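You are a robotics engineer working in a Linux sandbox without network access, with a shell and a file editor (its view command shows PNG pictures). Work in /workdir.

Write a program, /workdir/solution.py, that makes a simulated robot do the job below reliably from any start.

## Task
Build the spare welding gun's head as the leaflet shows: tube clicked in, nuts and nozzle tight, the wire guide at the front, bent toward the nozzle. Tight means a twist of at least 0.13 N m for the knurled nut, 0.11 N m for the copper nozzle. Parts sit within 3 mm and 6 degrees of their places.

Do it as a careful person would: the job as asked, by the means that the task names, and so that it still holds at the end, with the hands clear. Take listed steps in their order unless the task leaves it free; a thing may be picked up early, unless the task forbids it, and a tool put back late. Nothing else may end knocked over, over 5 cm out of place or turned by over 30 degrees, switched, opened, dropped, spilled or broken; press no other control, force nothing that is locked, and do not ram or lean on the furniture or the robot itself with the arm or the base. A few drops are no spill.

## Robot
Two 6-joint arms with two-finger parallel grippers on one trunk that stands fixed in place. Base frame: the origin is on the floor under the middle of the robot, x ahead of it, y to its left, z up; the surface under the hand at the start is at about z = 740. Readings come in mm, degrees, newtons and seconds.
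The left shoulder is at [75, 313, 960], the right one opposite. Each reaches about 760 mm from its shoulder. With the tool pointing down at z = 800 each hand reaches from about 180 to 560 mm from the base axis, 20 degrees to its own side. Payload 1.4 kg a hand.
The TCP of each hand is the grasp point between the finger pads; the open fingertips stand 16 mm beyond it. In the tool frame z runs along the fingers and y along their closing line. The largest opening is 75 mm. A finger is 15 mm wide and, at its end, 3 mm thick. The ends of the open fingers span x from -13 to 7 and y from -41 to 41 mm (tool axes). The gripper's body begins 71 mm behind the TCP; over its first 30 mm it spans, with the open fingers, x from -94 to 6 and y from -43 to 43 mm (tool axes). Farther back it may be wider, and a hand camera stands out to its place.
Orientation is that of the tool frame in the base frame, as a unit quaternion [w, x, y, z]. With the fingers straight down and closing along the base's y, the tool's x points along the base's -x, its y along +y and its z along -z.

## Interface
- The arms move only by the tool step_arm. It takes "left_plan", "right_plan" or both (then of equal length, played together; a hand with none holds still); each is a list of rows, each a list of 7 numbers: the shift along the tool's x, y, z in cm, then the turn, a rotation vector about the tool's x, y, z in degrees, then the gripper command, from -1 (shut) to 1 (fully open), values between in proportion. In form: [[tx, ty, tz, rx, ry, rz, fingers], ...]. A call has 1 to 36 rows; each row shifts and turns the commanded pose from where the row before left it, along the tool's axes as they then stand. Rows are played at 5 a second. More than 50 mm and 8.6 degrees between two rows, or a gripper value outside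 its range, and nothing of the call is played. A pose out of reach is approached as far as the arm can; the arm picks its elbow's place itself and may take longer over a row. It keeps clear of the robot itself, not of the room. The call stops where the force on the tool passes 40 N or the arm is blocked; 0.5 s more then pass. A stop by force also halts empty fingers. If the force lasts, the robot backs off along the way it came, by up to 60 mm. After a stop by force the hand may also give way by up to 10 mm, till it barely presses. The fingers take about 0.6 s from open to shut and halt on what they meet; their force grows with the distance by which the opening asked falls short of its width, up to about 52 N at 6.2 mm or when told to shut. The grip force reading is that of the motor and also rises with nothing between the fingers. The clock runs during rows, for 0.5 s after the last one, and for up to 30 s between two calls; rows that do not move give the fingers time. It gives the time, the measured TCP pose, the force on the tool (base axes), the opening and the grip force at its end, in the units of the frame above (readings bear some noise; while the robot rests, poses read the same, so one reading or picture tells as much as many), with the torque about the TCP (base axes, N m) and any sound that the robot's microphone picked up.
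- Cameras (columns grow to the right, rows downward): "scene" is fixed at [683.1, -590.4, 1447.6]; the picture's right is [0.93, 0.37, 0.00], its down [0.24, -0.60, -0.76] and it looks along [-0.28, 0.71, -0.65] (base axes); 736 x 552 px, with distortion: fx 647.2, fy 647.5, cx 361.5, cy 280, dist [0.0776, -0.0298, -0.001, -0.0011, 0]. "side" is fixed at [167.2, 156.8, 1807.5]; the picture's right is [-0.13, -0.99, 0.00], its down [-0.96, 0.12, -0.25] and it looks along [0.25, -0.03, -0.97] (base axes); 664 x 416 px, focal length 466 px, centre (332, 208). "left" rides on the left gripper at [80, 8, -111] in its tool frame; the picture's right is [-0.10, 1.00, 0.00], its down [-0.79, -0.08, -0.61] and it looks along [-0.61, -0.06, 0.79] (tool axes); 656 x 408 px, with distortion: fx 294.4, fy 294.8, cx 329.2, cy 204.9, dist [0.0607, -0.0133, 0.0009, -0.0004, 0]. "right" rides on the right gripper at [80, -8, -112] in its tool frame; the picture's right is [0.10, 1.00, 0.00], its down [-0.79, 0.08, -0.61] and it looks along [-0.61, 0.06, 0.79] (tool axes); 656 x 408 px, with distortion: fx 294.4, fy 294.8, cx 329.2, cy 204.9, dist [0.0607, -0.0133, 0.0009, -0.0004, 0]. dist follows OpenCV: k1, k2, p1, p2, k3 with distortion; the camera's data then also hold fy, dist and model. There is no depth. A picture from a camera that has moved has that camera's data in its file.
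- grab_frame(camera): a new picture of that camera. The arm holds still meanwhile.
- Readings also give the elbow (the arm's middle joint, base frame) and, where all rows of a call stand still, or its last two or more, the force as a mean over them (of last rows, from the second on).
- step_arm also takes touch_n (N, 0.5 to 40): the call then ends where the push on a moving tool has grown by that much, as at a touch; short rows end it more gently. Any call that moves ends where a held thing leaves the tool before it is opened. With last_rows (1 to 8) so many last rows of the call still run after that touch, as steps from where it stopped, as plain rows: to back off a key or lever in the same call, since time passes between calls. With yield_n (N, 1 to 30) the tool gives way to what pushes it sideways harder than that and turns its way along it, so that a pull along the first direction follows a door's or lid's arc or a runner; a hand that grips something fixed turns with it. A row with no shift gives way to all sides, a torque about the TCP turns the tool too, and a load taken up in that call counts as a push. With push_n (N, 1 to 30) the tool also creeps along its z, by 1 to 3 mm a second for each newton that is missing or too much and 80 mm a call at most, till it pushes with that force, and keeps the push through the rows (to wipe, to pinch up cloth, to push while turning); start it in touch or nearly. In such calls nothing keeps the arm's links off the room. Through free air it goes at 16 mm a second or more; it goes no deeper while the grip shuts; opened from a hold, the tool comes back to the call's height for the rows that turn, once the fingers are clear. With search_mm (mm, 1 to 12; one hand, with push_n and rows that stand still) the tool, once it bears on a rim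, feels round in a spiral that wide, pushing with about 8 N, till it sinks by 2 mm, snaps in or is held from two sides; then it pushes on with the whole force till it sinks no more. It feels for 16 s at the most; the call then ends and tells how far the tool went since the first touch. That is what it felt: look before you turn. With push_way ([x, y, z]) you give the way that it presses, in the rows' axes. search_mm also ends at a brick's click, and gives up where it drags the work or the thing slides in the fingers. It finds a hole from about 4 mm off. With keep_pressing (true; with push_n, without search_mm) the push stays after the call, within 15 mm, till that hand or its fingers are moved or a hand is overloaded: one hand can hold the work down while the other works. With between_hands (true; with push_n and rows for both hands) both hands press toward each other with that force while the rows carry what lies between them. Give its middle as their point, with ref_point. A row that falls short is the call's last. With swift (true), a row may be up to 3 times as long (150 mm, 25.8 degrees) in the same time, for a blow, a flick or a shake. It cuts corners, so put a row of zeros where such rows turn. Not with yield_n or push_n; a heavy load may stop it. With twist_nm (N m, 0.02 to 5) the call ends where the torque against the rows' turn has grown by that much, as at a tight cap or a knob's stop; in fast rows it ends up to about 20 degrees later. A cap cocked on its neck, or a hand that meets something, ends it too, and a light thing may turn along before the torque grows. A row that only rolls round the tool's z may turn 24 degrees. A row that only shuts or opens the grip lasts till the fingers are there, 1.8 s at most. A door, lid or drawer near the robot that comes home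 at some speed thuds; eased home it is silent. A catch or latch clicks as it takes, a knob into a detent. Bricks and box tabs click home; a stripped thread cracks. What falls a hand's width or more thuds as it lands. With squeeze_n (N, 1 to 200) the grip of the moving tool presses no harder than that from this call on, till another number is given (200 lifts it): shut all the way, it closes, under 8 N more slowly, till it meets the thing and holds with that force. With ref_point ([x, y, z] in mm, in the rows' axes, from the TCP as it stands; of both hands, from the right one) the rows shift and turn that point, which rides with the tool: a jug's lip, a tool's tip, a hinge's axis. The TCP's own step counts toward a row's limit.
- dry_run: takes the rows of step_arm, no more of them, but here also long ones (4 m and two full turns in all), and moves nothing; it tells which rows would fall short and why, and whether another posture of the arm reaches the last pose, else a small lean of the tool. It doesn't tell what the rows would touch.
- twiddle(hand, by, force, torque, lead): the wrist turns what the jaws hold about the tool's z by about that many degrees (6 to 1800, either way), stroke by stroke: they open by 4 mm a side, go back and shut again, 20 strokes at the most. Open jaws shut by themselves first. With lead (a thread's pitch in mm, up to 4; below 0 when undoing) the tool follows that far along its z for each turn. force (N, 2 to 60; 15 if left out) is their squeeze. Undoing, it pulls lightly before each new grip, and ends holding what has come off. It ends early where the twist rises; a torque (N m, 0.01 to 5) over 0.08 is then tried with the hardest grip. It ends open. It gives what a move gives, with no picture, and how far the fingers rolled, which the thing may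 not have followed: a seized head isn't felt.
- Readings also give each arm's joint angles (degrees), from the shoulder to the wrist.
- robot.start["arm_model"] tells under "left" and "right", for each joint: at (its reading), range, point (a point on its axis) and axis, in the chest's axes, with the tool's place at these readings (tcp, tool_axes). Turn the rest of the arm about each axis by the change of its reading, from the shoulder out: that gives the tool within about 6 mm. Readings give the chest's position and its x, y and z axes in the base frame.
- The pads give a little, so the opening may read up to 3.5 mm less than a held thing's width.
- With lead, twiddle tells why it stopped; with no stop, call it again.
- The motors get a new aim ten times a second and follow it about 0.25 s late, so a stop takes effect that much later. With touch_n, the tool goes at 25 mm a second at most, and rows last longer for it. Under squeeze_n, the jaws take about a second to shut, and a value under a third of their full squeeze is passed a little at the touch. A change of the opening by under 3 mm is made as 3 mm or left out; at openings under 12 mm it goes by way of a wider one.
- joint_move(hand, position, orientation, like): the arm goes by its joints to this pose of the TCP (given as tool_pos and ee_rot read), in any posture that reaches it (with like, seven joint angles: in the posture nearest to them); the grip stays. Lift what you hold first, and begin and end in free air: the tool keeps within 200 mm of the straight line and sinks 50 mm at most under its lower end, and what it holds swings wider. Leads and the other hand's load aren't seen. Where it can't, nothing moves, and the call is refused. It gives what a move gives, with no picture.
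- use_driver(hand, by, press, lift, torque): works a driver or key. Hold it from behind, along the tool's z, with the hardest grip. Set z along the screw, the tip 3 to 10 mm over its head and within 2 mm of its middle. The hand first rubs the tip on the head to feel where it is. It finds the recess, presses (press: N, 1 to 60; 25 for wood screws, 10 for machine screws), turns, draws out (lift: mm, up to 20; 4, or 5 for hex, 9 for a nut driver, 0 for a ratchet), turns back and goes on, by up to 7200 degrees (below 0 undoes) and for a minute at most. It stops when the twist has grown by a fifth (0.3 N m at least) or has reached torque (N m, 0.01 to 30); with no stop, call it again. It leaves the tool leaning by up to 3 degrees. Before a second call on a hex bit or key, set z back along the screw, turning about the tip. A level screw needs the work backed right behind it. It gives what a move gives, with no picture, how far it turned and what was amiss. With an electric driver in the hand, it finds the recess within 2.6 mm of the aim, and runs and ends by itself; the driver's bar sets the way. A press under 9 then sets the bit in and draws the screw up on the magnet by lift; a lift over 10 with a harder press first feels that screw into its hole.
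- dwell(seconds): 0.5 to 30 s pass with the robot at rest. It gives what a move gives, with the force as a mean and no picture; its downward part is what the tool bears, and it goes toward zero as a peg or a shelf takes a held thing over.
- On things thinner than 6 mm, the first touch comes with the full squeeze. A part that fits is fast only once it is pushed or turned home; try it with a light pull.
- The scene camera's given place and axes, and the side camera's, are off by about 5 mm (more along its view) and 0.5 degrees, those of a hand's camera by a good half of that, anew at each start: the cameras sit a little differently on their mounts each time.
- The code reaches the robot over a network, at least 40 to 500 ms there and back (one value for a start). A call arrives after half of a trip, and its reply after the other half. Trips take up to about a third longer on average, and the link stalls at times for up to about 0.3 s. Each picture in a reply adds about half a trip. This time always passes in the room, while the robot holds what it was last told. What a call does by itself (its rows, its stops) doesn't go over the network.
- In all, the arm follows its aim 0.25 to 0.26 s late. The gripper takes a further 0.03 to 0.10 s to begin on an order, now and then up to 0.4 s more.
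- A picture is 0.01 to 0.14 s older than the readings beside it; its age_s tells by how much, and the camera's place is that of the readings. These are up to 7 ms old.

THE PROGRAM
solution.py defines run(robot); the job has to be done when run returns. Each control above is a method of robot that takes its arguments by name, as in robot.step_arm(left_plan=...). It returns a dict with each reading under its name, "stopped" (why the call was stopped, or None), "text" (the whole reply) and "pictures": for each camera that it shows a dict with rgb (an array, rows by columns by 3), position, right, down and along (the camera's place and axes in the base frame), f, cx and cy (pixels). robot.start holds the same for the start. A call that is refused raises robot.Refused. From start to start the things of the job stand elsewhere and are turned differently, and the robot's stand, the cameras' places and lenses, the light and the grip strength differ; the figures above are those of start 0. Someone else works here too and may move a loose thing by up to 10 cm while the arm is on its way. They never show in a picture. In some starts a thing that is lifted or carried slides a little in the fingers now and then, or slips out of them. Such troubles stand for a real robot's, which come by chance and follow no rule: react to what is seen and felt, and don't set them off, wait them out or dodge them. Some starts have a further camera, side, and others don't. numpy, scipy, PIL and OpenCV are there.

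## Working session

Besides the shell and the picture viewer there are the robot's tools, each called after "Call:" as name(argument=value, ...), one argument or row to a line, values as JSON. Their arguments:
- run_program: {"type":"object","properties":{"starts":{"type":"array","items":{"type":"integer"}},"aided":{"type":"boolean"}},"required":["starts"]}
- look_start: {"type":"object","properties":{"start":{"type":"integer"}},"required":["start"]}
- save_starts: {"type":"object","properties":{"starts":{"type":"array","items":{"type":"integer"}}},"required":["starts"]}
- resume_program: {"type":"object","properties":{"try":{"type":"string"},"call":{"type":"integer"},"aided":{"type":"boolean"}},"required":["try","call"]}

Start 0 reads:
t: 0.0
left_tool_pos: [229.9, 495.4, 1023.1]
left_ee_rot: [-0.001, 0.0, 1.0, 0.008]
left_wrist_force: [-0.4, -0.2, -0.3]
left_moment: [0.01, -0.01, 0.0]
left_finger_gap: 74.9
left_finger_force: 0.1
left_joint angles: [-42.0, 4.0, 0.0, 90.6, 84.8, 90.7, -42.0]
left_elbow: [89.0, 326.0, 1223.1]
right_tool_pos: [399.5, -299.6, 883.6]
right_ee_rot: [0.004, -0.004, 1.0, -0.002]
right_wrist_force: [1.0, 0.6, -0.3]
right_moment: [0.03, 0.02, 0.02]
right_finger_gap: 74.9
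right_finger_force: 0.0
right_joint angles: [0.2, 26.9, 0.0, 93.3, 59.4, 90.3, -0.2]
right_elbow: [199.0, -299.1, 1196.1]
chest position: [-0.1, -0.1, 959.8]
chest axes: [[1.0, 0.0, 0.0], [0.0, 1.0, 0.0], [0.0, 0.0, 1.0]]
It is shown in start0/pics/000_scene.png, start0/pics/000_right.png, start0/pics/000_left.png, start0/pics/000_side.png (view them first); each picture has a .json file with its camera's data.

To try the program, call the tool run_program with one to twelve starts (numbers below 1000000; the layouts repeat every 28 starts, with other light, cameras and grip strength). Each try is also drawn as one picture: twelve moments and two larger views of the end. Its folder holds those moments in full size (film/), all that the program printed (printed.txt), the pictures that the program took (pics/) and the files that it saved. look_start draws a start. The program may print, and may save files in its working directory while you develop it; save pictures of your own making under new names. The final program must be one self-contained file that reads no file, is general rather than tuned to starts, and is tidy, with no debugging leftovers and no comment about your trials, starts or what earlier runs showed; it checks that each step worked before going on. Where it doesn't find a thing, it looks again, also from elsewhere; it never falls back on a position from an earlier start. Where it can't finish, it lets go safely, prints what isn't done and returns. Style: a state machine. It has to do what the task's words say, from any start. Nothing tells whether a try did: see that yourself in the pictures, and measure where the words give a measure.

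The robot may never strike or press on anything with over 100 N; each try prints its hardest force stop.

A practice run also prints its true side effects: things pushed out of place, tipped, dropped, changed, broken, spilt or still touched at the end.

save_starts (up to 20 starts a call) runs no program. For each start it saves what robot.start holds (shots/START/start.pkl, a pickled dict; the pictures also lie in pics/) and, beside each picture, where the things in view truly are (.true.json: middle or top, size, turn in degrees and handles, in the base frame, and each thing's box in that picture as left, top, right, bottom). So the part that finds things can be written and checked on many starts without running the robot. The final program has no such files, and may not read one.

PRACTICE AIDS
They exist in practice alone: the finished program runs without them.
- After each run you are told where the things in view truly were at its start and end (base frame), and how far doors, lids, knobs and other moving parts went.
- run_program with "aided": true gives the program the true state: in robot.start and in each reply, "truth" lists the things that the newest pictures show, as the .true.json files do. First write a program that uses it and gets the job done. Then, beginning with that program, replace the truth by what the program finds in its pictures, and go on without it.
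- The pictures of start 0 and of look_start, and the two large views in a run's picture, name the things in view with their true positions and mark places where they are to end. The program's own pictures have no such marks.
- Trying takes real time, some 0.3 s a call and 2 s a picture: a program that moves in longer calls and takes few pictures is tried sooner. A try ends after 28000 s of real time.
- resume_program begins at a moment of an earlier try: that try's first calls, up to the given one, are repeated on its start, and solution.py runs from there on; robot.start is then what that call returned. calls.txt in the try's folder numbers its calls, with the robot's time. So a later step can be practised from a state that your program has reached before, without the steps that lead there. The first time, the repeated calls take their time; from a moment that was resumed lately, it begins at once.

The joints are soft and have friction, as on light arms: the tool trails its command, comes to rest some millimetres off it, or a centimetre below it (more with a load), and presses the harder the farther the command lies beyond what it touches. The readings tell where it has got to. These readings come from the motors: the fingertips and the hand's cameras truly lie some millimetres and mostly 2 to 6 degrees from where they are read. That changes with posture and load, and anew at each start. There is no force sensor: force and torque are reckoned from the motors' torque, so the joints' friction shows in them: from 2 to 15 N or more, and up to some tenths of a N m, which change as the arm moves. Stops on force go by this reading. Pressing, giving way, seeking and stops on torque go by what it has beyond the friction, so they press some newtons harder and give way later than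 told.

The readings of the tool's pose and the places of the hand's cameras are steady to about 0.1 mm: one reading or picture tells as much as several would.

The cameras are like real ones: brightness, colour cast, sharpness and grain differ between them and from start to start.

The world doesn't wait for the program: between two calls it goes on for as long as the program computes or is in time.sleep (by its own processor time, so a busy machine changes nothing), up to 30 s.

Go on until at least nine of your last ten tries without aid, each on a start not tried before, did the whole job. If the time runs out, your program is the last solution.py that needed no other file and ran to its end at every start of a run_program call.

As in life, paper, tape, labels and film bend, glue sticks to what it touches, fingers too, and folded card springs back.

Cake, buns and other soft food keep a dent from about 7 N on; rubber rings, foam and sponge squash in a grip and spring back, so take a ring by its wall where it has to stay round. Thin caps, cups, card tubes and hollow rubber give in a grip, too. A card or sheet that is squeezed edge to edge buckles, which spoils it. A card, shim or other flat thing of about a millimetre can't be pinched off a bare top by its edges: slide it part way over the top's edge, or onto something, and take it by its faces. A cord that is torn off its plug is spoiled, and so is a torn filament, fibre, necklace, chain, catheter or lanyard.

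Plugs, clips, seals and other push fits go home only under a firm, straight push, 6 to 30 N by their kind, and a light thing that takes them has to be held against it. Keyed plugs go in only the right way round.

```bash
cd /workdir; ls -laR . | head -50; nproc; free -g; python3 -c "import cv2, scipy, numpy; print(cv2.__version__, scipy.__version__, numpy.__version__)"
```

```text
.:
total 16
drwxr-xr-x  4 agent agent 4096 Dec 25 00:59 .
drwxr-xr-x 22 root  root  4096 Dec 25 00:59 ..
drwxr-xr-x  2 agent agent 4096 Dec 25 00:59 pics
drwxr-xr-x  3 agent agent 4096 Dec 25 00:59 start0

./pics:
total 8
drwxr-xr-x 2 agent agent 4096 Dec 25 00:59 .
drwxr-xr-x 4 agent agent 4096 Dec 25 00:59 ..

./start0:
total 12
drwxr-xr-x 3 agent agent 4096 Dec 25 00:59 .
drwxr-xr-x 4 agent agent 4096 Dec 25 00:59 ..
drwxr-xr-x 2 agent agent 4096 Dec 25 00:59 pics

./start0/pics:
total 1596
drwxr-xr-x 2 agent agent   4096 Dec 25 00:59 .
drwxr-xr-x 3 agent agent   4096 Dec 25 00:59 ..
-rw-r--r-- 1 agent agent    275 Jan  1  1970 000_left.json
-rw-r--r-- 1 agent agent 305191 Jan  1  1970 000_left.png
-rw-r--r-- 1 agent agent    276 Jan  1  1970 000_right.json
-rw-r--r-- 1 agent agent 332444 Jan  1  1970 000_right.png
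-rw-r--r-- 1 agent agent    273 Jan  1  1970 000_scene.json
-rw-r--r-- 1 agent agent 588677 Jan  1  1970 000_scene.png
-rw-r--r-- 1 agent agent    197 Jan  1  1970 000_side.json
-rw-r--r-- 1 agent agent 374498 Jan  1  1970 000_side.png
2
               total        used        free      shared  buff/cache   available
Mem:               3           0           3           0           0           3
Swap:              0           0           0
4.12.0 1.16.1 2.3.5
```

View /workdir/start0/pics/000_scene.png

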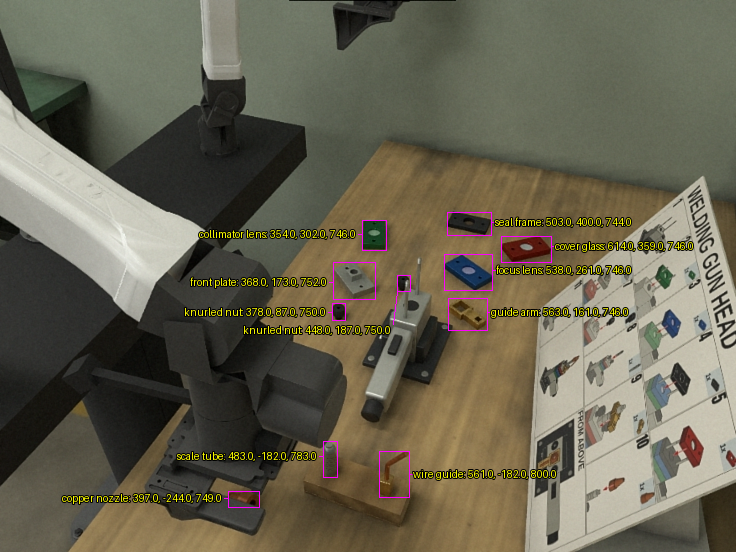

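View /workdir/start0/pics/000_right.png

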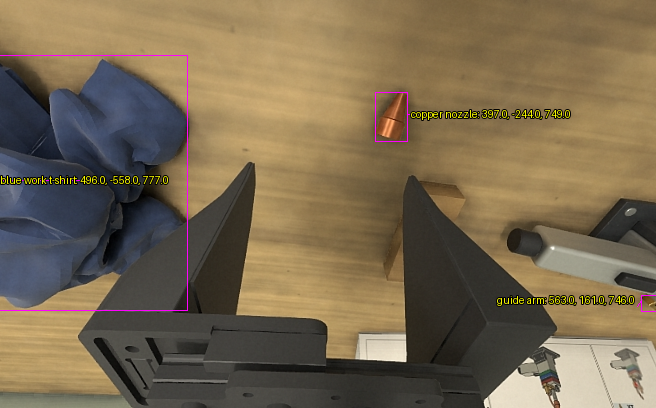

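View /workdir/start0/pics/000_left.png

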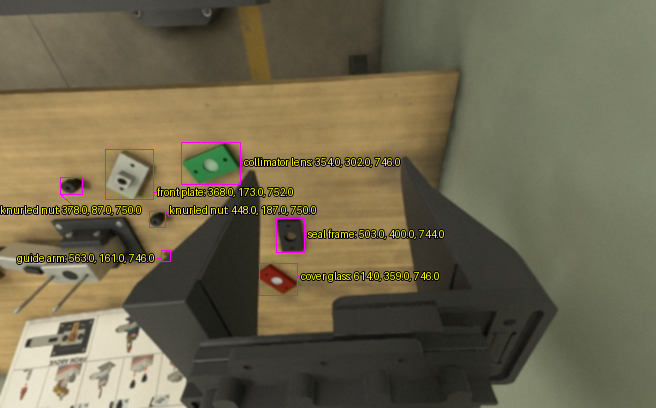

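View /workdir/start0/pics/000_side.png

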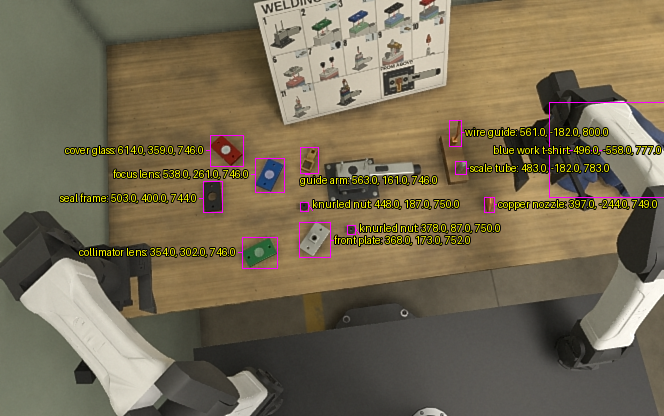

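Call:
save_starts(
  starts=[0,1,2,3,4,5,6,7,8,9,10,11,12,13],
)

```text
shots/0: start.pkl, pics/000_scene.true.json, pics/000_right.true.json, pics/000_left.true.json, pics/000_side.true.json
shots/1: start.pkl, pics/000_scene.true.json, pics/000_right.true.json, pics/000_left.true.json, pics/000_side.true.json
shots/2: start.pkl, pics/000_scene.true.json, pics/000_right.true.json, pics/000_left.true.json, pics/000_side.true.json
shots/3: start.pkl, pics/000_scene.true.json, pics/000_right.true.json, pics/000_left.true.json, pics/000_side.true.json
shots/4: start.pkl, pics/000_scene.true.json, pics/000_right.true.json, pics/000_left.true.json, pics/000_side.true.json
shots/5: start.pkl, pics/000_scene.true.json, pics/000_right.true.json, pics/000_left.true.json, pics/000_side.true.json
shots/6: start.pkl, pics/000_scene.true.json, pics/000_right.true.json, pics/000_left.true.json, pics/000_side.true.json
shots/7: start.pkl, pics/000_scene.true.json, pics/000_right.true.json, pics/000_left.true.json, pics/000_side.true.json
shots/8: start.pkl, pics/000_scene.true.json, pics/000_right.true.json, pics/000_left.true.json, pics/000_side.true.json
shots/9: start.pkl, pics/000_scene.true.json, pics/000_right.true.json, pics/000_left.true.json, pics/000_side.true.json
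shots/10: start.pkl, pics/000_scene.true.json, pics/000_right.true.json, pics/000_left.true.json, pics/000_side.true.json
shots/11: start.pkl, pics/000_scene.true.json, pics/000_right.true.json, pics/000_left.true.json, pics/000_side.true.json
shots/12: start.pkl, pics/000_scene.true.json, pics/000_right.true.json, pics/000_left.true.json, pics/000_side.true.json
shots/13: start.pkl, pics/000_scene.true.json, pics/000_right.true.json, pics/000_left.true.json, pics/000_side.true.json
```

```bash
cd /workdir; cat start0/pics/*.json; ls -R shots | head -40
```

```text
{"position": [150.2, 502.2, 1135.1], "right": [0.0964, 0.9952, 0.0155], "down": [0.7901, -0.0859, 0.607], "along": [0.6054, -0.0463, -0.7945], "f": 294.4, "cx": 329.2, "cy": 204.9, "fy": 294.8, "dist": [0.0607, -0.0133, 0.0009, -0.0004, 0], "model": "radial", "age_s": 0.022}{"position": [317.3, -307.3, 994.1], "right": [-0.1062, 0.9944, -0.0046], "down": [0.7834, 0.0865, 0.6155], "along": [0.6123, 0.0618, -0.7882], "f": 294.4, "cx": 329.2, "cy": 204.9, "fy": 294.8, "dist": [0.0607, -0.0133, 0.0009, -0.0004, 0], "model": "radial", "age_s": 0.045}{"position": [683.1, -590.4, 1447.6], "right": [0.93, 0.3677, 0.0], "down": [0.2381, -0.6023, -0.7619], "along": [-0.2801, 0.7086, -0.6477], "f": 647.2, "cx": 361.5, "cy": 280.0, "fy": 647.5, "dist": [0.0776, -0.0298, -0.001, -0.0011, 0], "model": "radial", "age_s": 0.075}{"position": [167.2, 156.8, 1807.5], "right": [-0.1267, -0.9919, 0.0], "down": [-0.9606, 0.1227, -0.2495], "along": [0.2475, -0.0316, -0.9684], "f": 466.5, "cx": 332.0, "cy": 208.0, "age_s": 0.047}shots:
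0
1
10
11
12
13
2
3
4
5
6
7
8
9

shots/0:
pics
start.pkl

shots/0/pics:
000_left.json
000_left.png
000_left.true.json
000_right.json
000_right.png
000_right.true.json
000_scene.json
000_scene.png
000_scene.true.json
000_side.json
000_side.png
000_side.true.json

shots/1:
pics
start.pkl

shots/1/pics:
000_left.json
```

Call:
save_starts(
  starts=[14,15,16,17,18,19,20,21,22,23,24,25,26,27],
)

```text
shots/14: start.pkl, pics/000_scene.true.json, pics/000_right.true.json, pics/000_left.true.json, pics/000_side.true.json
shots/15: start.pkl, pics/000_scene.true.json, pics/000_right.true.json, pics/000_left.true.json, pics/000_side.true.json
shots/16: start.pkl, pics/000_scene.true.json, pics/000_right.true.json, pics/000_left.true.json, pics/000_side.true.json
shots/17: start.pkl, pics/000_scene.true.json, pics/000_right.true.json, pics/000_left.true.json, pics/000_side.true.json
shots/18: start.pkl, pics/000_scene.true.json, pics/000_right.true.json, pics/000_left.true.json, pics/000_side.true.json
shots/19: start.pkl, pics/000_scene.true.json, pics/000_right.true.json, pics/000_left.true.json, pics/000_side.true.json
shots/20: start.pkl, pics/000_scene.true.json, pics/000_right.true.json, pics/000_left.true.json, pics/000_side.true.json
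shots/21: start.pkl, pics/000_scene.true.json, pics/000_right.true.json, pics/000_left.true.json, pics/000_side.true.json
shots/22: start.pkl, pics/000_scene.true.json, pics/000_right.true.json, pics/000_left.true.json, pics/000_side.true.json
shots/23: start.pkl, pics/000_scene.true.json, pics/000_right.true.json, pics/000_left.true.json, pics/000_side.true.json
shots/24: start.pkl, pics/000_scene.true.json, pics/000_right.true.json, pics/000_left.true.json, pics/000_side.true.json
shots/25: start.pkl, pics/000_scene.true.json, pics/000_right.true.json, pics/000_left.true.json, pics/000_side.true.json
shots/26: start.pkl, pics/000_scene.true.json, pics/000_right.true.json, pics/000_left.true.json, pics/000_side.true.json
shots/27: start.pkl, pics/000_scene.true.json, pics/000_right.true.json, pics/000_left.true.json, pics/000_side.true.json
```

```bash
cd /workdir; cat shots/0/pics/000_side.true.json; echo; cat shots/0/pics/000_scene.true.json; python3 -c "
import pickle
d=pickle.load(open('shots/0/start.pkl','rb'))
for k,v in d.items():
    if k=='pictures':
        for c,p in v.items(): print(c,{a:(b if a!='rgb' else b.shape) for a,b in p.items()})
    else: print(k,':',v)
"
```

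```text
{"time_s": 0.0, "things": [{"name": "collimator lens", "centre": [354.0, 302.0, 746.0], "size": [72.0, 40.0, 12.0], "yaw": 110.0, "tilt": 0, "foot_top_z": [740.0, 752.0], "box": [242, 237, 277, 268]}, {"name": "focus lens", "centre": [538.0, 261.0, 746.0], "size": [72.0, 40.0, 12.0], "yaw": 149.0, "tilt": 0, "foot_top_z": [740.0, 752.0], "box": [255, 158, 284, 192]}, {"name": "seal frame", "centre": [503.0, 400.0, 744.0], "size": [72.0, 40.0, 9.0], "yaw": 180.0, "tilt": 0, "foot_top_z": [740.0, 749.0], "box": [203, 181, 222, 212]}, {"name": "cover glass", "centre": [614.0, 359.0, 746.0], "size": [72.0, 40.0, 12.0], "yaw": 39.0, "tilt": 0, "foot_top_z": [740.0, 752.0], "box": [210, 135, 243, 166]}, {"name": "front plate", "centre": [368.0, 173.0, 752.0], "size": [72.0, 40.0, 24.0], "yaw": -41.0, "tilt": 0, "foot_top_z": [740.0, 764.0], "box": [299, 222, 330, 257]}, {"name": "guide arm", "centre": [563.0, 161.0, 746.0], "size": [28.0, 59.0, 12.0], "yaw": 60.0, "tilt": 0, "foot_top_z": [740.0, 752.0], "box": [300, 147, 318, 173]}, {"name": "wire guide", "centre": [561.0, -182.0, 800.0], "size": [13.0, 30.0, 104.0], "yaw": -90.0, "tilt": 0, "foot_top_z": [748.0, 852.0], "box": [449, 120, 461, 146]}, {"name": "knurled nut", "centre": [448.0, 187.0, 750.0], "size": [20.0, 20.0, 21.0], "yaw": -75.0, "tilt": 0, "foot_top_z": [740.0, 761.0], "box": [300, 202, 308, 211]}, {"name": "knurled nut", "centre": [378.0, 87.0, 750.0], "size": [20.0, 20.0, 21.0], "yaw": 177.0, "tilt": 0, "foot_top_z": [740.0, 761.0], "box": [347, 225, 355, 234]}, {"name": "scale tube", "centre": [483.0, -182.0, 783.0], "size": [15.0, 15.0, 71.0], "yaw": -90.0, "tilt": 0, "foot_top_z": [748.0, 819.0], "box": [455, 161, 466, 174]}, {"name": "copper nozzle", "centre": [397.0, -244.0, 749.0], "size": [22.0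, 22.0, 36.0], "yaw": 171.0, "tilt": 108, "foot_top_z": [733.0, 765.0], "box": [484, 197, 494, 212]}, {"name": "blue work t-shirt", "centre": [496.0, -558.0, 777.0], "corners": [[582.0, -603.0, 798.0], [614.0, -460.0, 741.0], [420.0, -424.0, 742.0], [391.0, -672.0, 751.0]], "top_z": 848.0, "own_corners": [[398.0, -598.0, 742.0], [491.0, -525.0, 743.0], [405.0, -445.0, 741.0], [448.0, -615.0, 741.0]], "lies_open": 0.14, "neck": [603.0, -456.0, 742.0], "box": [549, 102, 664, 197]}]}
{"time_s": 0.0, "things": [{"name": "collimator lens", "centre": [354.0, 302.0, 746.0], "size": [72.0, 40.0, 12.0], "yaw": 110.0, "tilt": 0, "foot_top_z": [740.0, 752.0], "box": [362, 220, 386, 250]}, {"name": "focus lens", "centre": [538.0, 261.0, 746.0], "size": [72.0, 40.0, 12.0], "yaw": 149.0, "tilt": 0, "foot_top_z": [740.0, 752.0], "box": [444, 254, 492, 290]}, {"name": "seal frame", "centre": [503.0, 400.0, 744.0], "size": [72.0, 40.0, 9.0], "yaw": 180.0, "tilt": 0, "foot_top_z": [740.0, 749.0], "box": [447, 212, 491, 235]}, {"name": "cover glass", "centre": [614.0, 359.0, 746.0], "size": [72.0, 40.0, 12.0], "yaw": 39.0, "tilt": 0, "foot_top_z": [740.0, 752.0], "box": [501, 236, 551, 262]}, {"name": "front plate", "centre": [368.0, 173.0, 752.0], "size": [72.0, 40.0, 24.0], "yaw": -41.0, "tilt": 0, "foot_top_z": [740.0, 764.0], "box": [333, 262, 375, 299]}, {"name": "guide arm", "centre": [563.0, 161.0, 746.0], "size": [28.0, 59.0, 12.0], "yaw": 60.0, "tilt": 0, "foot_top_z": [740.0, 752.0], "box": [448, 298, 487, 330]}, {"name": "wire guide", "centre": [561.0, -182.0, 800.0], "size": [13.0, 30.0, 104.0], "yaw": -90.0, "tilt": 0, "foot_top_z": [748.0, 852.0], "box": [379, 451, 409, 497]}, {"name": "knurled nut", "centre": [448.0, 187.0, 750.0], "size": [20.0, 20.0, 21.0], "yaw": -75.0, "tilt":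 0, "foot_top_z": [740.0, 761.0], "box": [397, 275, 410, 291]}, {"name": "knurled nut", "centre": [378.0, 87.0, 750.0], "size": [20.0, 20.0, 21.0], "yaw": 177.0, "tilt": 0, "foot_top_z": [740.0, 761.0], "box": [332, 303, 345, 320]}, {"name": "scale tube", "centre": [483.0, -182.0, 783.0], "size": [15.0, 15.0, 71.0], "yaw": -90.0, "tilt": 0, "foot_top_z": [748.0, 819.0], "box": [323, 441, 337, 477]}, {"name": "copper nozzle", "centre": [397.0, -244.0, 749.0], "size": [22.0, 22.0, 36.0], "yaw": 171.0, "tilt": 108, "foot_top_z": [733.0, 765.0], "box": [228, 491, 259, 507]}, {"name": "blue work t-shirt", "centre": [496.0, -558.0, 777.0], "corners": [[582.0, -603.0, 798.0], [614.0, -460.0, 741.0], [420.0, -424.0, 742.0], [391.0, -672.0, 751.0]], "top_z": 848.0, "own_corners": [[398.0, -598.0, 742.0], [491.0, -525.0, 743.0], [405.0, -445.0, 741.0], [448.0, -615.0, 741.0]], "lies_open": 0.14, "neck": [603.0, -456.0, 742.0]}]}stopped : None
text : t: 0.0
left_tool_pos: [229.9, 495.4, 1023.1]
left_ee_rot: [-0.001, 0.0, 1.0, 0.008]
left_wrist_force: [-0.4, -0.2, -0.3]
left_moment: [0.01, -0.01, 0.0]
left_finger_gap: 74.9
left_finger_force: 0.1
left_joint angles: [-42.0, 4.0, 0.0, 90.6, 84.8, 90.7, -42.0]
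left_elbow: [89.0, 326.0, 1223.1]
right_tool_pos: [399.5, -299.6, 883.6]
right_ee_rot: [0.004, -0.004, 1.0, -0.002]
right_wrist_force: [1.0, 0.6, -0.3]
right_moment: [0.03, 0.02, 0.02]
right_finger_gap: 74.9
right_finger_force: 0.0
right_joint angles: [0.2, 26.9, 0.0, 93.3, 59.4, 90.3, -0.2]
right_elbow: [199.0, -299.1, 1196.1]
chest position: [-0.1, -0.1, 959.8]
chest axes: [[1.0, 0.0, 0.0], [0.0, 1.0, 0.0], [0.0, 0.0, 1.0]]
t : 0.0
left_tool_pos : [229.9, 495.4, 1023.1]
left_ee_rot : [-0.001, 0.0, 1.0, 0.008]
left_wrist_force : [-0.4, -0.2, -0.3]
left_moment : [0.01, -0.01, 0.0]
left_finger_gap : 74.9
left_finger_force : 0.1
left_joint angles : [-42.0, 4.0, 0.0, 90.6, 84.8, 90.7, -42.0]
left_elbow : [89.0, 326.0, 1223.1]
right_tool_pos : [399.5, -299.6, 883.6]
right_ee_rot : [0.004, -0.004, 1.0, -0.002]
right_wrist_force : [1.0, 0.6, -0.3]
right_moment : [0.03, 0.02, 0.02]
right_finger_gap : 74.9
right_finger_force : 0.0
right_joint angles : [0.2, 26.9, 0.0, 93.3, 59.4, 90.3, -0.2]
right_elbow : [199.0, -299.1, 1196.1]
chest position : [-0.1, -0.1, 959.8]
chest axes : [[1.0, 0.0, 0.0], [0.0, 1.0, 0.0], [0.0, 0.0, 1.0]]
scene {'position': array([ 683.1, -590.4, 1447.6]), 'right': array([0.93  , 0.3677, 0.    ]), 'down': array([ 0.2381, -0.6023, -0.7619]), 'along': array([-0.2801,  0.7086, -0.6477]), 'f': 647.2, 'cx': 361.5, 'cy': 280.0, 'fy': 647.5, 'dist': array([ 0.0776, -0.0298, -0.001 , -0.0011,  0.    ]), 'model': 'radial', 'age_s': 0.075, 'rgb': (552, 736, 3)}
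right {'position': array([ 317.3, -307.3,  994.1]), 'right': array([-0.1062,  0.9944, -0.0046]), 'down': array([0.7834, 0.0865, 0.6155]), 'along': array([ 0.6123,  0.0618, -0.7882]), 'f': 294.4, 'cx': 329.2, 'cy': 204.9, 'fy': 294.8, 'dist': array([ 0.0607, -0.0133,  0.0009, -0.0004,  0.    ]), 'model': 'radial', 'age_s': 0.045, 'rgb': (408, 656, 3)}
left {'position': array([ 150.2,  502.2, 1135.1]), 'right': array([0.0964, 0.9952, 0.0155]), 'down': array([ 0.7901, -0.0859,  0.607 ]), 'along': array([ 0.6054, -0.0463, -0.7945]), 'f': 294.4, 'cx': 329.2, 'cy': 204.9, 'fy': 294.8, 'dist': array([ 0.0607, -0.0133,  0.0009, -0.0004,  0.    ]), 'model': 'radial', 'age_s': 0.022, 'rgb': (408, 656, 3)}
side {'position': array([ 167.2,  156.8, 1807.5]), 'right': array([-0.1267, -0.9919,  0.    ]), 'down': array([-0.9606,  0.1227, -0.2495]), 'along': array([ 0.2475, -0.0316, -0.9684]), 'f': 466.5, 'cx': 332.0, 'cy': 208.0, 'age_s': 0.047, 'rgb': (416, 664, 3)}
arm_model : {'left': {'at': [-42.0, 3.99, 0.0, 90.63, 84.83, 90.72, -41.99], 'range': [[-148.0, 173.0], [-88.0, 118.0], [0.0, 0.0], [2.0, 175.0], [-88.0, 88.0], [2.0, 178.0], [-118.0, 118.0]], 'point': [[60.0, 300.0, -40.9], [74.9, 313.4, 0.0], [74.9, 313.4, 0.0], [88.5, 325.7, 263.4], [273.6, 492.3, 303.4], [303.5, 519.2, 229.8], [274.1, 493.4, 194.1]], 'axis': [[0.0, 0.0, -1.0], [-0.6691, 0.7431, 0.0], [0.0, 0.0, 0.0], [-0.6691, 0.7431, 0.0], [-0.6691, 0.7431, 0.0], [0.7431, 0.6691, 0.0095], [0.0014, -0.0157, 0.9999]], 'slides': [False, False, False, False, False, False, False], 'tcp': [229.9, 495.4, 63.2], 'tool_axes': [[-1.0, -0.0003, 0.0013], [-0.0003, 0.9999, 0.0157], [-0.0014, 0.0157, -0.9999]]}, 'right': {'at': [0.22, 26.87, 0.0, 93.28, 59.39, 90.25, -0.21], 'range': [[-148.0, 173.0], [-88.0, 118.0], [0.0, 0.0], [2.0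, 175.0], [-88.0, 88.0], [2.0, 178.0], [-118.0, 118.0]], 'point': [[60.0, -300.0, -40.9], [80.0, -299.9, 0.0], [80.0, -299.9, 0.0], [199.3, -299.4, 235.5], [441.3, -298.5, 164.4], [481.4, -298.4, 90.7], [442.2, -298.7, 55.1]], 'axis': [[0.0, 0.0, 1.0], [-0.0038, 1.0, 0.0], [0.0, 0.0, 0.0], [-0.0038, 1.0, 0.0], [-0.0038, 1.0, 0.0], [-1.0, -0.0038, -0.0082], [0.0082, -0.0044, -1.0]], 'slides': [False, False, False, False, False, False, False], 'tcp': [399.3, -299.6, -76.3], 'tool_axes': [[-0.9999, -0.0075, -0.0082], [-0.0075, 1.0, -0.0044], [0.0082, -0.0044, -1.0]]}}
```

```bash
cd /workdir; mkdir -p tmp; python3 -c "
import pickle, numpy as np, cv2
ims=[]
for s in range(28):
    d=pickle.load(open(f'shots/{s}/start.pkl','rb'))
    print(s, list(d['pictures'].keys()), [p['rgb'].shape for p in d['pictures'].values()], d['pictures']['scene']['position'], d['left_tool_pos'], d['right_tool_pos'], d['chest position'])
    ims.append(cv2.resize(d['pictures']['scene']['rgb'][:,:,::-1],(480,360)))
for k in range(3):
    sub=ims[k*12:k*12+12]
    while len(sub)<12: sub.append(np.zeros_like(ims[0]))
    cv2.imwrite(f'tmp/ov{k}.png',np.vstack([np.hstack(sub[i*4:i*4+4]) for i in range(3)]))
d=pickle.load(open(f'shots/0/start.pkl','rb'))
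cv2.imwrite('tmp/a.png',cv2.resize(d['pictures']['scene']['rgb'][160:552,500:736,::-1],None,fx=3,fy=3,interpolation=cv2.INTER_CUBIC))
"
```

```text
0 ['scene', 'right', 'left', 'side'] [(552, 736, 3), (408, 656, 3), (408, 656, 3), (416, 664, 3)] [ 683.1 -590.4 1447.6] [229.9, 495.4, 1023.1] [399.5, -299.6, 883.6] [-0.1, -0.1, 959.8]
1 ['scene', 'right', 'left', 'side'] [(552, 736, 3), (408, 656, 3), (408, 656, 3), (416, 664, 3)] [ 678.2 -910.2 1866.8] [299.0, 157.7, 1024.4] [271.4, -449.5, 1022.8] [-0.0, -0.1, 960.2]
2 ['scene', 'right', 'left', 'side'] [(552, 736, 3), (408, 656, 3), (408, 656, 3), (416, 664, 3)] [ 147.7 -623.6 1376.7] [254.4, 467.7, 1017.0] [256.9, -95.0, 1023.7] [0.2, 0.0, 959.9]
3 ['scene', 'right', 'left', 'side'] [(552, 736, 3), (408, 656, 3), (408, 656, 3), (416, 664, 3)] [  104.7 -1011.1  1574.2] [257.0, 464.9, 1021.9] [258.6, -88.5, 1024.0] [0.1, -0.0, 960.0]
4 ['scene', 'right', 'left', 'side'] [(552, 736, 3), (408, 656, 3), (408, 656, 3), (416, 664, 3)] [ 567.  -507.7 1559.8] [284.8, 364.1, 1023.1] [393.8, -301.9, 884.0] [-0.1, -0.1, 960.1]
5 ['scene', 'right', 'left', 'side'] [(552, 736, 3), (408, 656, 3), (408, 656, 3), (416, 664, 3)] [ -15.9 -880.7 1713.2] [247.4, 114.3, 1024.0] [301.0, -142.9, 1023.7] [-0.1, 0.0, 960.1]
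6 ['scene', 'right', 'left', 'side'] [(552, 736, 3), (408, 656, 3), (408, 656, 3), (416, 664, 3)] [ 612.7 -444.  1670. ] [265.2, 70.7, 1024.0] [294.7, -161.4, 1025.2] [0.0, -0.0, 959.9]
7 ['scene', 'right', 'left', 'side'] [(552, 736, 3), (408, 656, 3), (408, 656, 3), (416, 664, 3)] [ 777.4 -499.2 1422.7] [252.5, 470.1, 1021.4] [261.3, -80.8, 1023.6] [0.1, -0.0, 959.9]
8 ['scene', 'right', 'left', 'side'] [(552, 736, 3), (408, 656, 3), (408, 656, 3), (416, 664, 3)] [ 753.1 -650.2 1801.8] [244.3, 482.2, 1022.8] [256.1, -96.2, 1023.7] [-0.1, -0.2, 959.9]
9 ['scene', 'right', 'left', 'side'] [(552, 736, 3), (408, 656, 3), (408, 656, 3), (416, 664, 3)] [ 649.5 -596.2 1686.3] [252.9, 103.7, 1023.6] [279.6, -180.5, 1023.4] [-0.0, 0.0, 960.0]
10 ['scene', 'right', 'left', 'side'] [(552, 736, 3), (408, 656, 3), (408, 656, 3), (416, 664, 3)] [ 625.6 -712.4 1514.1] [254.4, 102.9, 1023.3] [269.8, -451.3, 1021.7] [0.1, 0.0, 960.0]
11 ['scene', 'right', 'left', 'side'] [(552, 736, 3), (408, 656, 3), (408, 656, 3), (416, 664, 3)] [ 702.9 -358.8 1645.2] [268.6, 451.6, 1021.6] [283.2, -174.8, 1023.5] [0.2, 0.1, 959.9]
12 ['scene', 'right', 'left', 'side'] [(552, 736, 3), (408, 656, 3), (408, 656, 3), (416, 664, 3)] [ 510.  -812.  1407.4] [258.6, 462.8, 1021.9] [265.8, -461.7, 1023.1] [-0.0, 0.1, 959.9]
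13 ['scene', 'right', 'left', 'side'] [(552, 736, 3), (408, 656, 3), (408, 656, 3), (416, 664, 3)] [ 787.  -592.  1576.9] [257.3, 92.6, 1023.6] [257.1, -465.7, 1021.9] [-0.2, 0.2, 959.9]
14 ['scene', 'right', 'left', 'side'] [(552, 736, 3), (408, 656, 3), (408, 656, 3), (416, 664, 3)] [ 357.9 -731.7 1389.4] [293.4, 415.5, 1022.0] [284.8, -172.8, 1023.6] [0.2, 0.2, 960.0]
15 ['scene', 'right', 'left', 'side'] [(552, 736, 3), (408, 656, 3), (408, 656, 3), (416, 664, 3)] [ 786.9 -487.1 1640.8] [252.6, 469.9, 1022.7] [268.6, -451.0, 1021.6] [0.0, 0.2, 959.9]
16 ['scene', 'right', 'left', 'side'] [(552, 736, 3), (408, 656, 3), (408, 656, 3), (416, 664, 3)] [ 650.5 -812.3 1429.7] [265.5, 60.1, 1023.0] [248.2, -480.7, 1023.0] [0.0, 0.1, 960.0]
17 ['scene', 'right', 'left', 'side'] [(552, 736, 3), (408, 656, 3), (408, 656, 3), (416, 664, 3)] [ 731.5 -555.1 1518.8] [249.8, 111.5, 1023.6] [284.3, -174.7, 1023.6] [-0.0, -0.0, 960.0]
18 ['scene', 'right', 'left', 'side'] [(552, 736, 3), (408, 656, 3), (408, 656, 3), (416, 664, 3)] [ 679.3 -653.7 1668.1] [288.7, 168.3, 1023.7] [269.9, -450.8, 1021.2] [-0.0, 0.0, 959.8]
19 ['scene', 'right', 'left', 'side'] [(552, 736, 3), (408, 656, 3), (408, 656, 3), (416, 664, 3)] [ 701.9 -677.6 1582.9] [262.3, 78.0, 1023.8] [250.6, -472.3, 1021.7] [-0.2, -0.1, 960.0]
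20 ['scene', 'right', 'left', 'side'] [(552, 736, 3), (408, 656, 3), (408, 656, 3), (416, 664, 3)] [ 698.2 -535.5 1570.7] [290.0, 422.1, 1022.3] [311.6, -240.5, 1023.5] [0.0, -0.0, 960.1]
21 ['scene', 'right', 'left', 'side'] [(552, 736, 3), (408, 656, 3), (408, 656, 3), (416, 664, 3)] [ 242.3 -587.9 1751.5] [296.3, 154.5, 1023.6] [273.5, -446.4, 1021.0] [-0.0, -0.0, 960.0]
22 ['scene', 'right', 'left', 'side'] [(552, 736, 3), (408, 656, 3), (408, 656, 3), (416, 664, 3)] [ 164.3 -448.5 1716.2] [310.2, 243.8, 1023.5] [397.6, -300.7, 883.8] [0.1, -0.3, 960.1]
23 ['scene', 'right', 'left', 'side'] [(552, 736, 3), (408, 656, 3), (408, 656, 3), (416, 664, 3)] [ 145.7 -557.4 1659.1] [266.3, 456.2, 1022.2] [256.0, -466.3, 1022.4] [-0.0, -0.0, 960.2]
24 ['scene', 'right', 'left', 'side'] [(552, 736, 3), (408, 656, 3), (408, 656, 3), (416, 664, 3)] [  71.   319.2 1661.2] [306.2, 298.8, 1023.9] [220.1, -505.8, 1023.7] [0.0, -0.1, 960.0]
25 ['scene', 'right', 'left', 'side'] [(552, 736, 3), (408, 656, 3), (408, 656, 3), (416, 664, 3)] [ 1.1000e+00 -2.7100e+02  1.6816e+03] [309.8, 245.6, 1024.1] [397.3, -302.1, 883.9] [-0.2, 0.2, 960.0]
26 ['scene', 'right', 'left', 'side'] [(552, 736, 3), (408, 656, 3), (408, 656, 3), (416, 664, 3)] [  86.3 -923.2 1655.3] [260.6, 79.4, 1024.1] [302.4, -142.4, 1023.6] [0.0, 0.1, 959.9]
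27 ['scene', 'right', 'left', 'side'] [(552, 736, 3), (408, 656, 3), (408, 656, 3), (416, 664, 3)] [ 784.9 -273.7 1645.3] [277.4, 439.3, 1021.8] [295.6, -160.2, 1025.1] [0.0, 0.0, 959.8]
```

View /workdir/tmp/ov0.png

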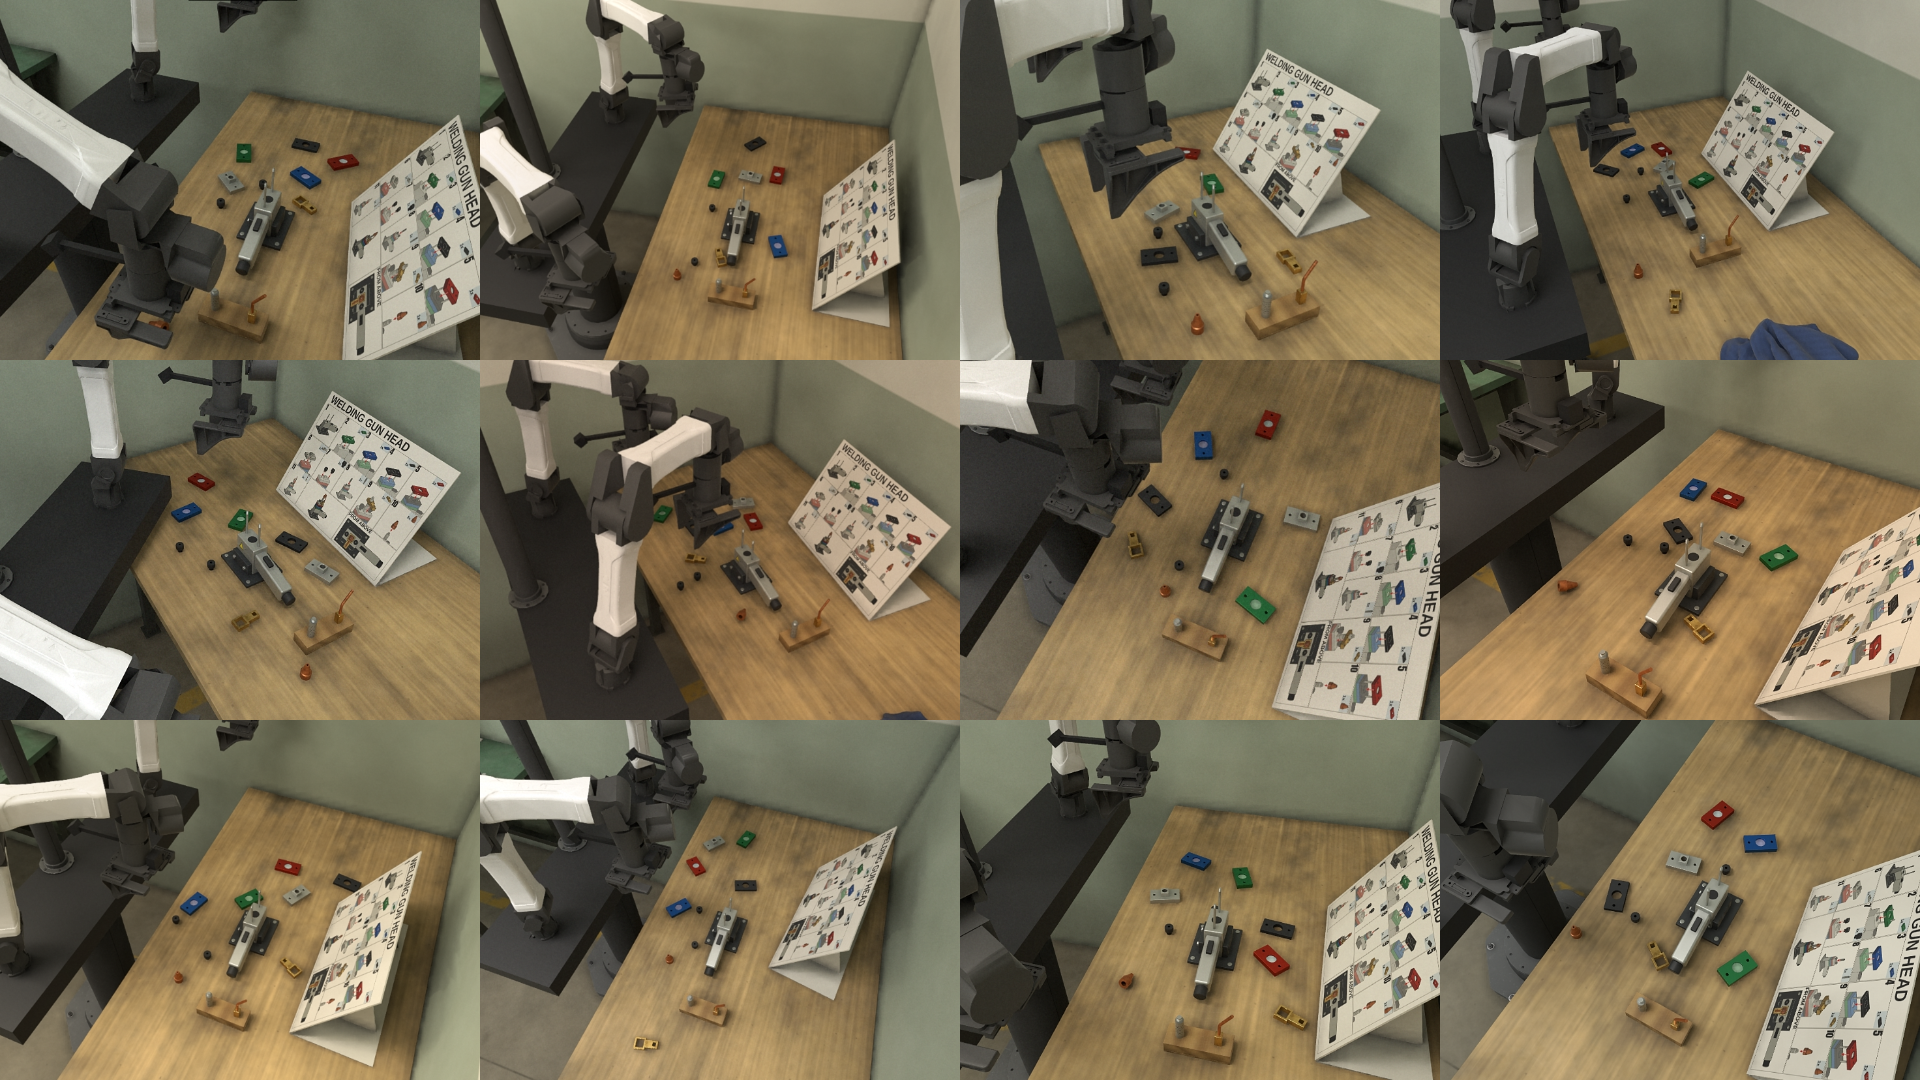

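```bash
cd /workdir; cat > tmp/truth.py <<'E'
import json,glob
def truth(s):
    out={}
    for f in glob.glob(f'/workdir/shots/{s}/pics/*.true.json'):
        for t in json.load(open(f))['things']:
            key=(t['name'],tuple(t['centre']) if 'centre' in t else 0)
            out[key]=t
    return list(out.values())
if __name__=='__main__':
    names={}
    for s in range(28):
        for t in truth(s):
            names.setdefault(t['name'],[]).append((s,t))
    for n,l in names.items():
        print(n, l[0][1].get('size'))
        print('  ', '; '.join(f"{s}:{t['centre'][0]:.0f},{t['centre'][1]:.0f},{t['centre'][2]:.0f} y{t.get('yaw',0):.0f}"+(f" t{t['tilt']}" if t.get('tilt') else '') for s,t in l))
        print('  sizes',set(tuple(t.get('size',[])) for s,t in l))
E
python3 tmp/truth.py
```

```text
collimator lens [72.0, 40.0, 12.0]
   0:354,302,746 y110; 1:435,195,746 y-94; 2:597,242,746 y-99; 3:618,73,746 y21; 4:347,443,746 y79; 5:394,271,746 y42; 6:602,-122,746 y162; 7:615,180,746 y-116; 8:442,168,746 y-125; 9:442,306,746 y-104; 10:516,269,746 y110; 11:653,-18,746 y64; 12:577,136,746 y-144; 13:627,89,746 y-2; 14:397,-111,746 y-1; 15:614,137,746 y175; 16:540,148,746 y160; 17:424,-97,746 y105; 18:623,127,746 y80; 19:464,269,746 y138; 20:329,85,746 y111; 21:316,280,746 y-18; 22:618,471,746 y-141; 23:508,150,746 y-86; 24:637,-126,746 y97; 25:623,328,746 y-13; 26:400,161,746 y-103; 27:605,145,746 y119
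  sizes {(72.0, 40.0, 12.0)}
focus lens [72.0, 40.0, 12.0]
   0:538,261,746 y149; 1:666,-38,746 y112; 2:413,352,746 y-126; 3:476,317,746 y-155; 4:199,435,746 y-129; 5:529,127,746 y-175; 6:355,195,746 y116; 7:342,289,746 y-87; 8:305,93,746 y-108; 9:327,-54,746 y52; 10:384,312,746 y-18; 11:568,278,746 y32; 12:387,244,746 y-97; 13:485,181,746 y-35; 14:591,60,746 y-155; 15:416,412,746 y67; 16:493,237,746 y151; 17:623,40,746 y54; 18:630,343,746 y-160; 19:400,164,746 y-91; 20:453,62,746 y-158; 21:439,274,746 y78; 22:664,334,746 y78; 23:299,159,746 y78; 24:398,-236,746 y-138; 25:636,219,746 y96; 26:577,235,746 y-90; 27:580,259,746 y-153
  sizes {(72.0, 40.0, 12.0)}
seal frame [72.0, 40.0, 9.0]
   0:503,400,744 y180; 1:532,402,744 y-131; 2:384,52,744 y-17; 3:366,237,744 y-48; 4:490,395,744 y157; 5:455,168,744 y-88; 6:314,16,744 y-25; 7:390,138,744 y148; 8:683,335,744 y171; 9:502,104,744 y-160; 10:625,103,744 y173; 11:355,5,744 y109; 12:702,242,744 y-140; 13:629,-122,744 y-62; 14:619,-79,744 y155; 15:393,197,744 y-130; 16:325,253,744 y64; 17:327,156,744 y59; 18:320,156,744 y25; 19:552,-133,744 y64; 20:612,-147,744 y77; 21:633,351,744 y35; 22:335,247,744 y14; 23:621,166,744 y133; 24:389,72,744 y25; 25:384,330,744 y-172; 26:308,145,744 y137; 27:302,-45,744 y122
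  sizes {(72.0, 40.0, 9.0)}
cover glass [72.0, 40.0, 12.0]
   0:614,359,746 y39; 1:629,257,746 y87; 2:604,412,746 y-39; 3:568,288,746 y-80; 4:195,580,746 y153; 5:633,105,746 y79; 6:474,311,746 y-89; 7:430,304,746 y-2; 8:504,329,746 y-178; 9:316,125,746 y-42; 10:621,2,746 y-44; 11:447,303,746 y73; 12:408,331,746 y-174; 13:442,296,746 y-54; 14:485,61,746 y-47; 15:518,264,746 y67; 16:401,136,746 y-12; 17:469,132,746 y88; 18:469,174,746 y94; 19:601,164,746 y-33; 20:422,194,746 y125; 21:577,234,746 y-142; 22:361,415,746 y-114; 23:508,276,746 y12; 24:535,131,746 y-81; 25:479,421,746 y141; 26:602,45,746 y-74; 27:511,397,746 y92
  sizes {(72.0, 40.0, 12.0)}
front plate [72.0, 40.0, 24.0]
   0:368,173,752 y-41; 1:543,229,752 y-6; 2:443,186,752 y17; 3:542,188,752 y-142; 4:576,309,752 y152; 5:651,200,752 y-21; 6:626,99,752 y6; 7:513,165,752 y0; 8:562,233,752 y60; 9:339,247,752 y53; 10:343,154,752 y16; 11:441,147,752 y-169; 12:472,177,752 y67; 13:375,396,752 y105; 14:525,230,752 y168; 15:574,-5,752 y-36; 16:360,-31,752 y171; 17:431,228,752 y115; 18:436,328,752 y-5; 19:303,247,752 y-62; 20:554,142,752 y-103; 21:634,-41,752 y-178; 22:528,355,752 y96; 23:628,0,752 y-7; 24:440,198,752 y147; 25:328,142,752 y-172; 26:402,265,752 y-41; 27:347,232,752 y156
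  sizes {(72.0, 40.0, 24.0)}
guide arm [28.0, 59.0, 12.0]
   0:563,161,746 y60; 1:512,-112,746 y-154; 2:610,-74,746 y-4; 3:370,-335,746 y-24; 4:439,125,746 y139; 5:399,34,746 y51; 6:321,-99,746 y-142; 7:561,-68,746 y-108; 8:622,0,746 y-118; 9:412,-457,746 y104; 10:673,-136,746 y69; 11:499,-72,746 y-125; 12:338,-54,746 y13; 13:439,-304,746 y-33; 14:439,-186,746 y-116; 15:448,-243,746 y145; 16:440,-350,746 y51; 17:568,-97,746 y140; 18:554,-97,746 y34; 19:402,-106,746 y-83; 20:599,-52,746 y-23; 21:452,-95,746 y55; 22:530,-16,746 y168; 23:422,154,746 y-52; 24:329,-361,746 y-8; 25:377,-188,746 y-57; 26:607,-81,746 y-93; 27:456,-147,746 y19
  sizes {(28.0, 59.0, 12.0)}
wire guide [13.0, 30.0, 104.0]
   0:561,-182,800 y-90; 1:611,-232,800 y-90; 2:561,-182,800 y-90; 3:561,-232,800 y-90; 4:632,162,800 y-45; 5:561,-332,800 y-90; 6:561,-232,800 y-90; 7:561,-232,800 y-90; 8:561,-182,800 y-90; 9:561,-332,800 y-90; 10:561,-232,800 y-90; 11:611,-182,800 y-90; 12:561,-232,800 y-90; 13:561,-232,800 y-90; 14:561,-332,800 y-90; 15:561,-132,800 y-90; 16:561,-232,800 y-90; 17:561,-232,800 y-90; 18:561,-232,800 y-90; 19:561,-232,800 y-90; 20:561,-332,800 y-90; 21:561,-182,800 y-90; 22:561,-132,800 y-90; 23:561,-232,800 y-90; 24:561,-332,800 y-90; 25:561,-132,800 y-90; 26:561,-282,800 y-90; 27:561,-232,800 y-90
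  sizes {(13.0, 30.0, 104.0)}
knurled nut [20.0, 20.0, 21.0]
   0:448,187,750 y-75; 0:378,87,750 y177; 1:450,61,750 y-111; 1:446,-146,750 y-128; 2:405,112,750 y-115; 2:357,-43,750 y37; 3:461,181,750 y-27; 3:379,61,750 y-77; 4:230,296,750 y-50; 4:321,257,750 y81; 5:314,-47,750 y-62; 5:370,-36,750 y99; 6:430,136,750 y-108; 6:429,-108,750 y-109; 7:319,46,750 y136; 7:400,68,750 y78; 8:288,17,750 y101; 8:416,-53,750 y146; 9:393,-43,750 y-77; 9:426,-163,750 y62; 10:475,122,750 y-111; 10:386,37,750 y8; 11:532,173,750 y-68; 11:420,-24,750 y-116; 12:408,62,750 y138; 12:320,43,750 y22; 13:312,48,750 y-92; 13:349,-3,750 y141; 14:373,48,750 y120; 14:347,-61,750 y-91; 15:305,71,750 y-107; 15:347,-4,750 y-134; 16:336,51,750 y67; 16:427,-196,750 y155; 17:411,-17,750 y-75; 17:301,-17,750 y-64; 18:407,-51,750 y-70; 18:352,-31,750 y-17; 19:340,147,750 y0; 19:405,-58,750 y-57; 20:285,-123,750 y-11; 20:397,-55,750 y23; 21:286,205,750 y-54; 21:451,-37,750 y-50; 22:299,55,750 y110; 22:452,214,750 y-50; 23:341,-66,750 y-95; 23:396,46,750 y-30; 24:411,-106,750 y-128; 24:352,-110,750 y-127; 25:354,263,750 y164; 25:323,60,750 y30; 26:381,-43,750 y-87; 26:380,-106,750 y-135; 27:427,111,750 y-33; 27:350,-135,750 y53
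  sizes {(20.0, 20.0, 21.0)}
scale tube [15.0, 15.0, 71.0]
   0:483,-182,783 y-90; 1:533,-232,783 y-90; 2:483,-182,783 y-90; 3:483,-232,783 y-90; 4:576,107,783 y-45; 5:483,-332,783 y-90; 6:483,-232,783 y-90; 7:483,-232,783 y-90; 8:483,-182,783 y-90; 9:483,-332,783 y-90; 10:483,-232,783 y-90; 11:533,-182,783 y-90; 12:483,-232,783 y-90; 13:483,-232,783 y-90; 14:483,-332,783 y-90; 15:483,-132,783 y-90; 16:483,-232,783 y-90; 17:483,-232,783 y-90; 18:483,-232,783 y-90; 19:483,-232,783 y-90; 20:483,-332,783 y-90; 21:483,-182,783 y-90; 22:483,-132,783 y-90; 23:483,-232,783 y-90; 24:483,-332,783 y-90; 25:483,-132,783 y-90; 26:483,-282,783 y-90; 27:483,-232,783 y-90
  sizes {(15.0, 15.0, 71.0)}
copper nozzle [22.0, 22.0, 36.0]
   0:397,-244,749 y171 t108; 1:409,-197,758 y-119; 2:377,-142,758 y-87; 3:321,-225,758 y-104; 4:579,29,758 y-36; 5:417,-204,749 y41 t108; 6:425,-168,758 y-64; 7:296,-119,749 y54 t108; 8:377,-139,758 y-85; 9:373,-228,758 y-89; 10:343,-119,749 y83 t108; 11:330,-111,758 y-102; 12:391,-286,749 y175 t108; 13:420,-180,758 y-112; 14:410,-246,758 y-96; 15:346,-96,758 y-64; 16:374,-176,758 y-120; 17:396,-178,749 y178 t108; 18:445,-144,758 y-51; 19:417,-254,758 y-112; 20:357,-196,758 y-56; 21:300,-133,758 y-92; 22:428,-109,758 y-85; 23:406,-208,749 y-135 t108; 24:381,-355,749 y-149 t108; 25:392,1,758 y-120; 26:441,-195,749 y-16 t108; 27:306,-234,749 y106 t108
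  sizes {(22.0, 22.0, 36.0)}
blue work t-shirt None
   0:496,-558,777 y0; 1:546,-609,777 y0; 10:496,-609,777 y0; 12:496,-609,777 y0; 13:496,-609,777 y0; 15:496,-509,777 y0; 16:496,-609,777 y0; 18:496,-609,777 y0; 19:496,-609,777 y0; 21:496,-559,777 y0; 22:496,-508,777 y0; 23:496,-608,777 y0; 24:496,-709,777 y0; 25:496,-508,777 y0
  sizes {()}
gun leaflet [420.0, 193.0, 265.0]
   4:625,516,873 y-47
  sizes {(420.0, 193.0, 265.0)}
```

Call:
look_start(
  start=2,
)

```text
t: 0.0
left_tool_pos: [254.4, 467.7, 1017.0]
left_ee_rot: [0.002, 0.003, 1.0, 0.006]
left_wrist_force: [-0.1, 0.5, 0.5]
left_moment: [0.02, 0.02, -0.01]
left_finger_gap: 75.0
left_finger_force: 0.1
left_joint angles: [-34.9, 4.1, 0.0, 91.9, 83.4, 90.5, -35.2]
left_elbow: [92.1, 322.1, 1223.1]
right_tool_pos: [256.9, -95.0, 1023.7]
right_ee_rot: [0.003, -0.002, 1.0, 0.0]
right_wrist_force: [-0.4, 0.3, -0.5]
right_moment: [0.01, 0.01, 0.01]
right_finger_gap: 75.0
right_finger_force: 0.1
right_joint angles: [40.5, 10.3, 0.0, 83.2, 86.2, 90.2, 40.4]
right_elbow: [111.1, -255.9, 1220.0]
chest position: [0.2, 0.0, 959.9]
chest axes: [[1.0, -0.0004, 0.0], [0.0004, 1.0, 0.0], [0.0, 0.0, 1.0]]
pictures: runs/003_start2/pics/000_scene.png, runs/003_start2/pics/000_right.png, runs/003_start2/pics/000_left.png, runs/003_start2/pics/000_side.png
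```

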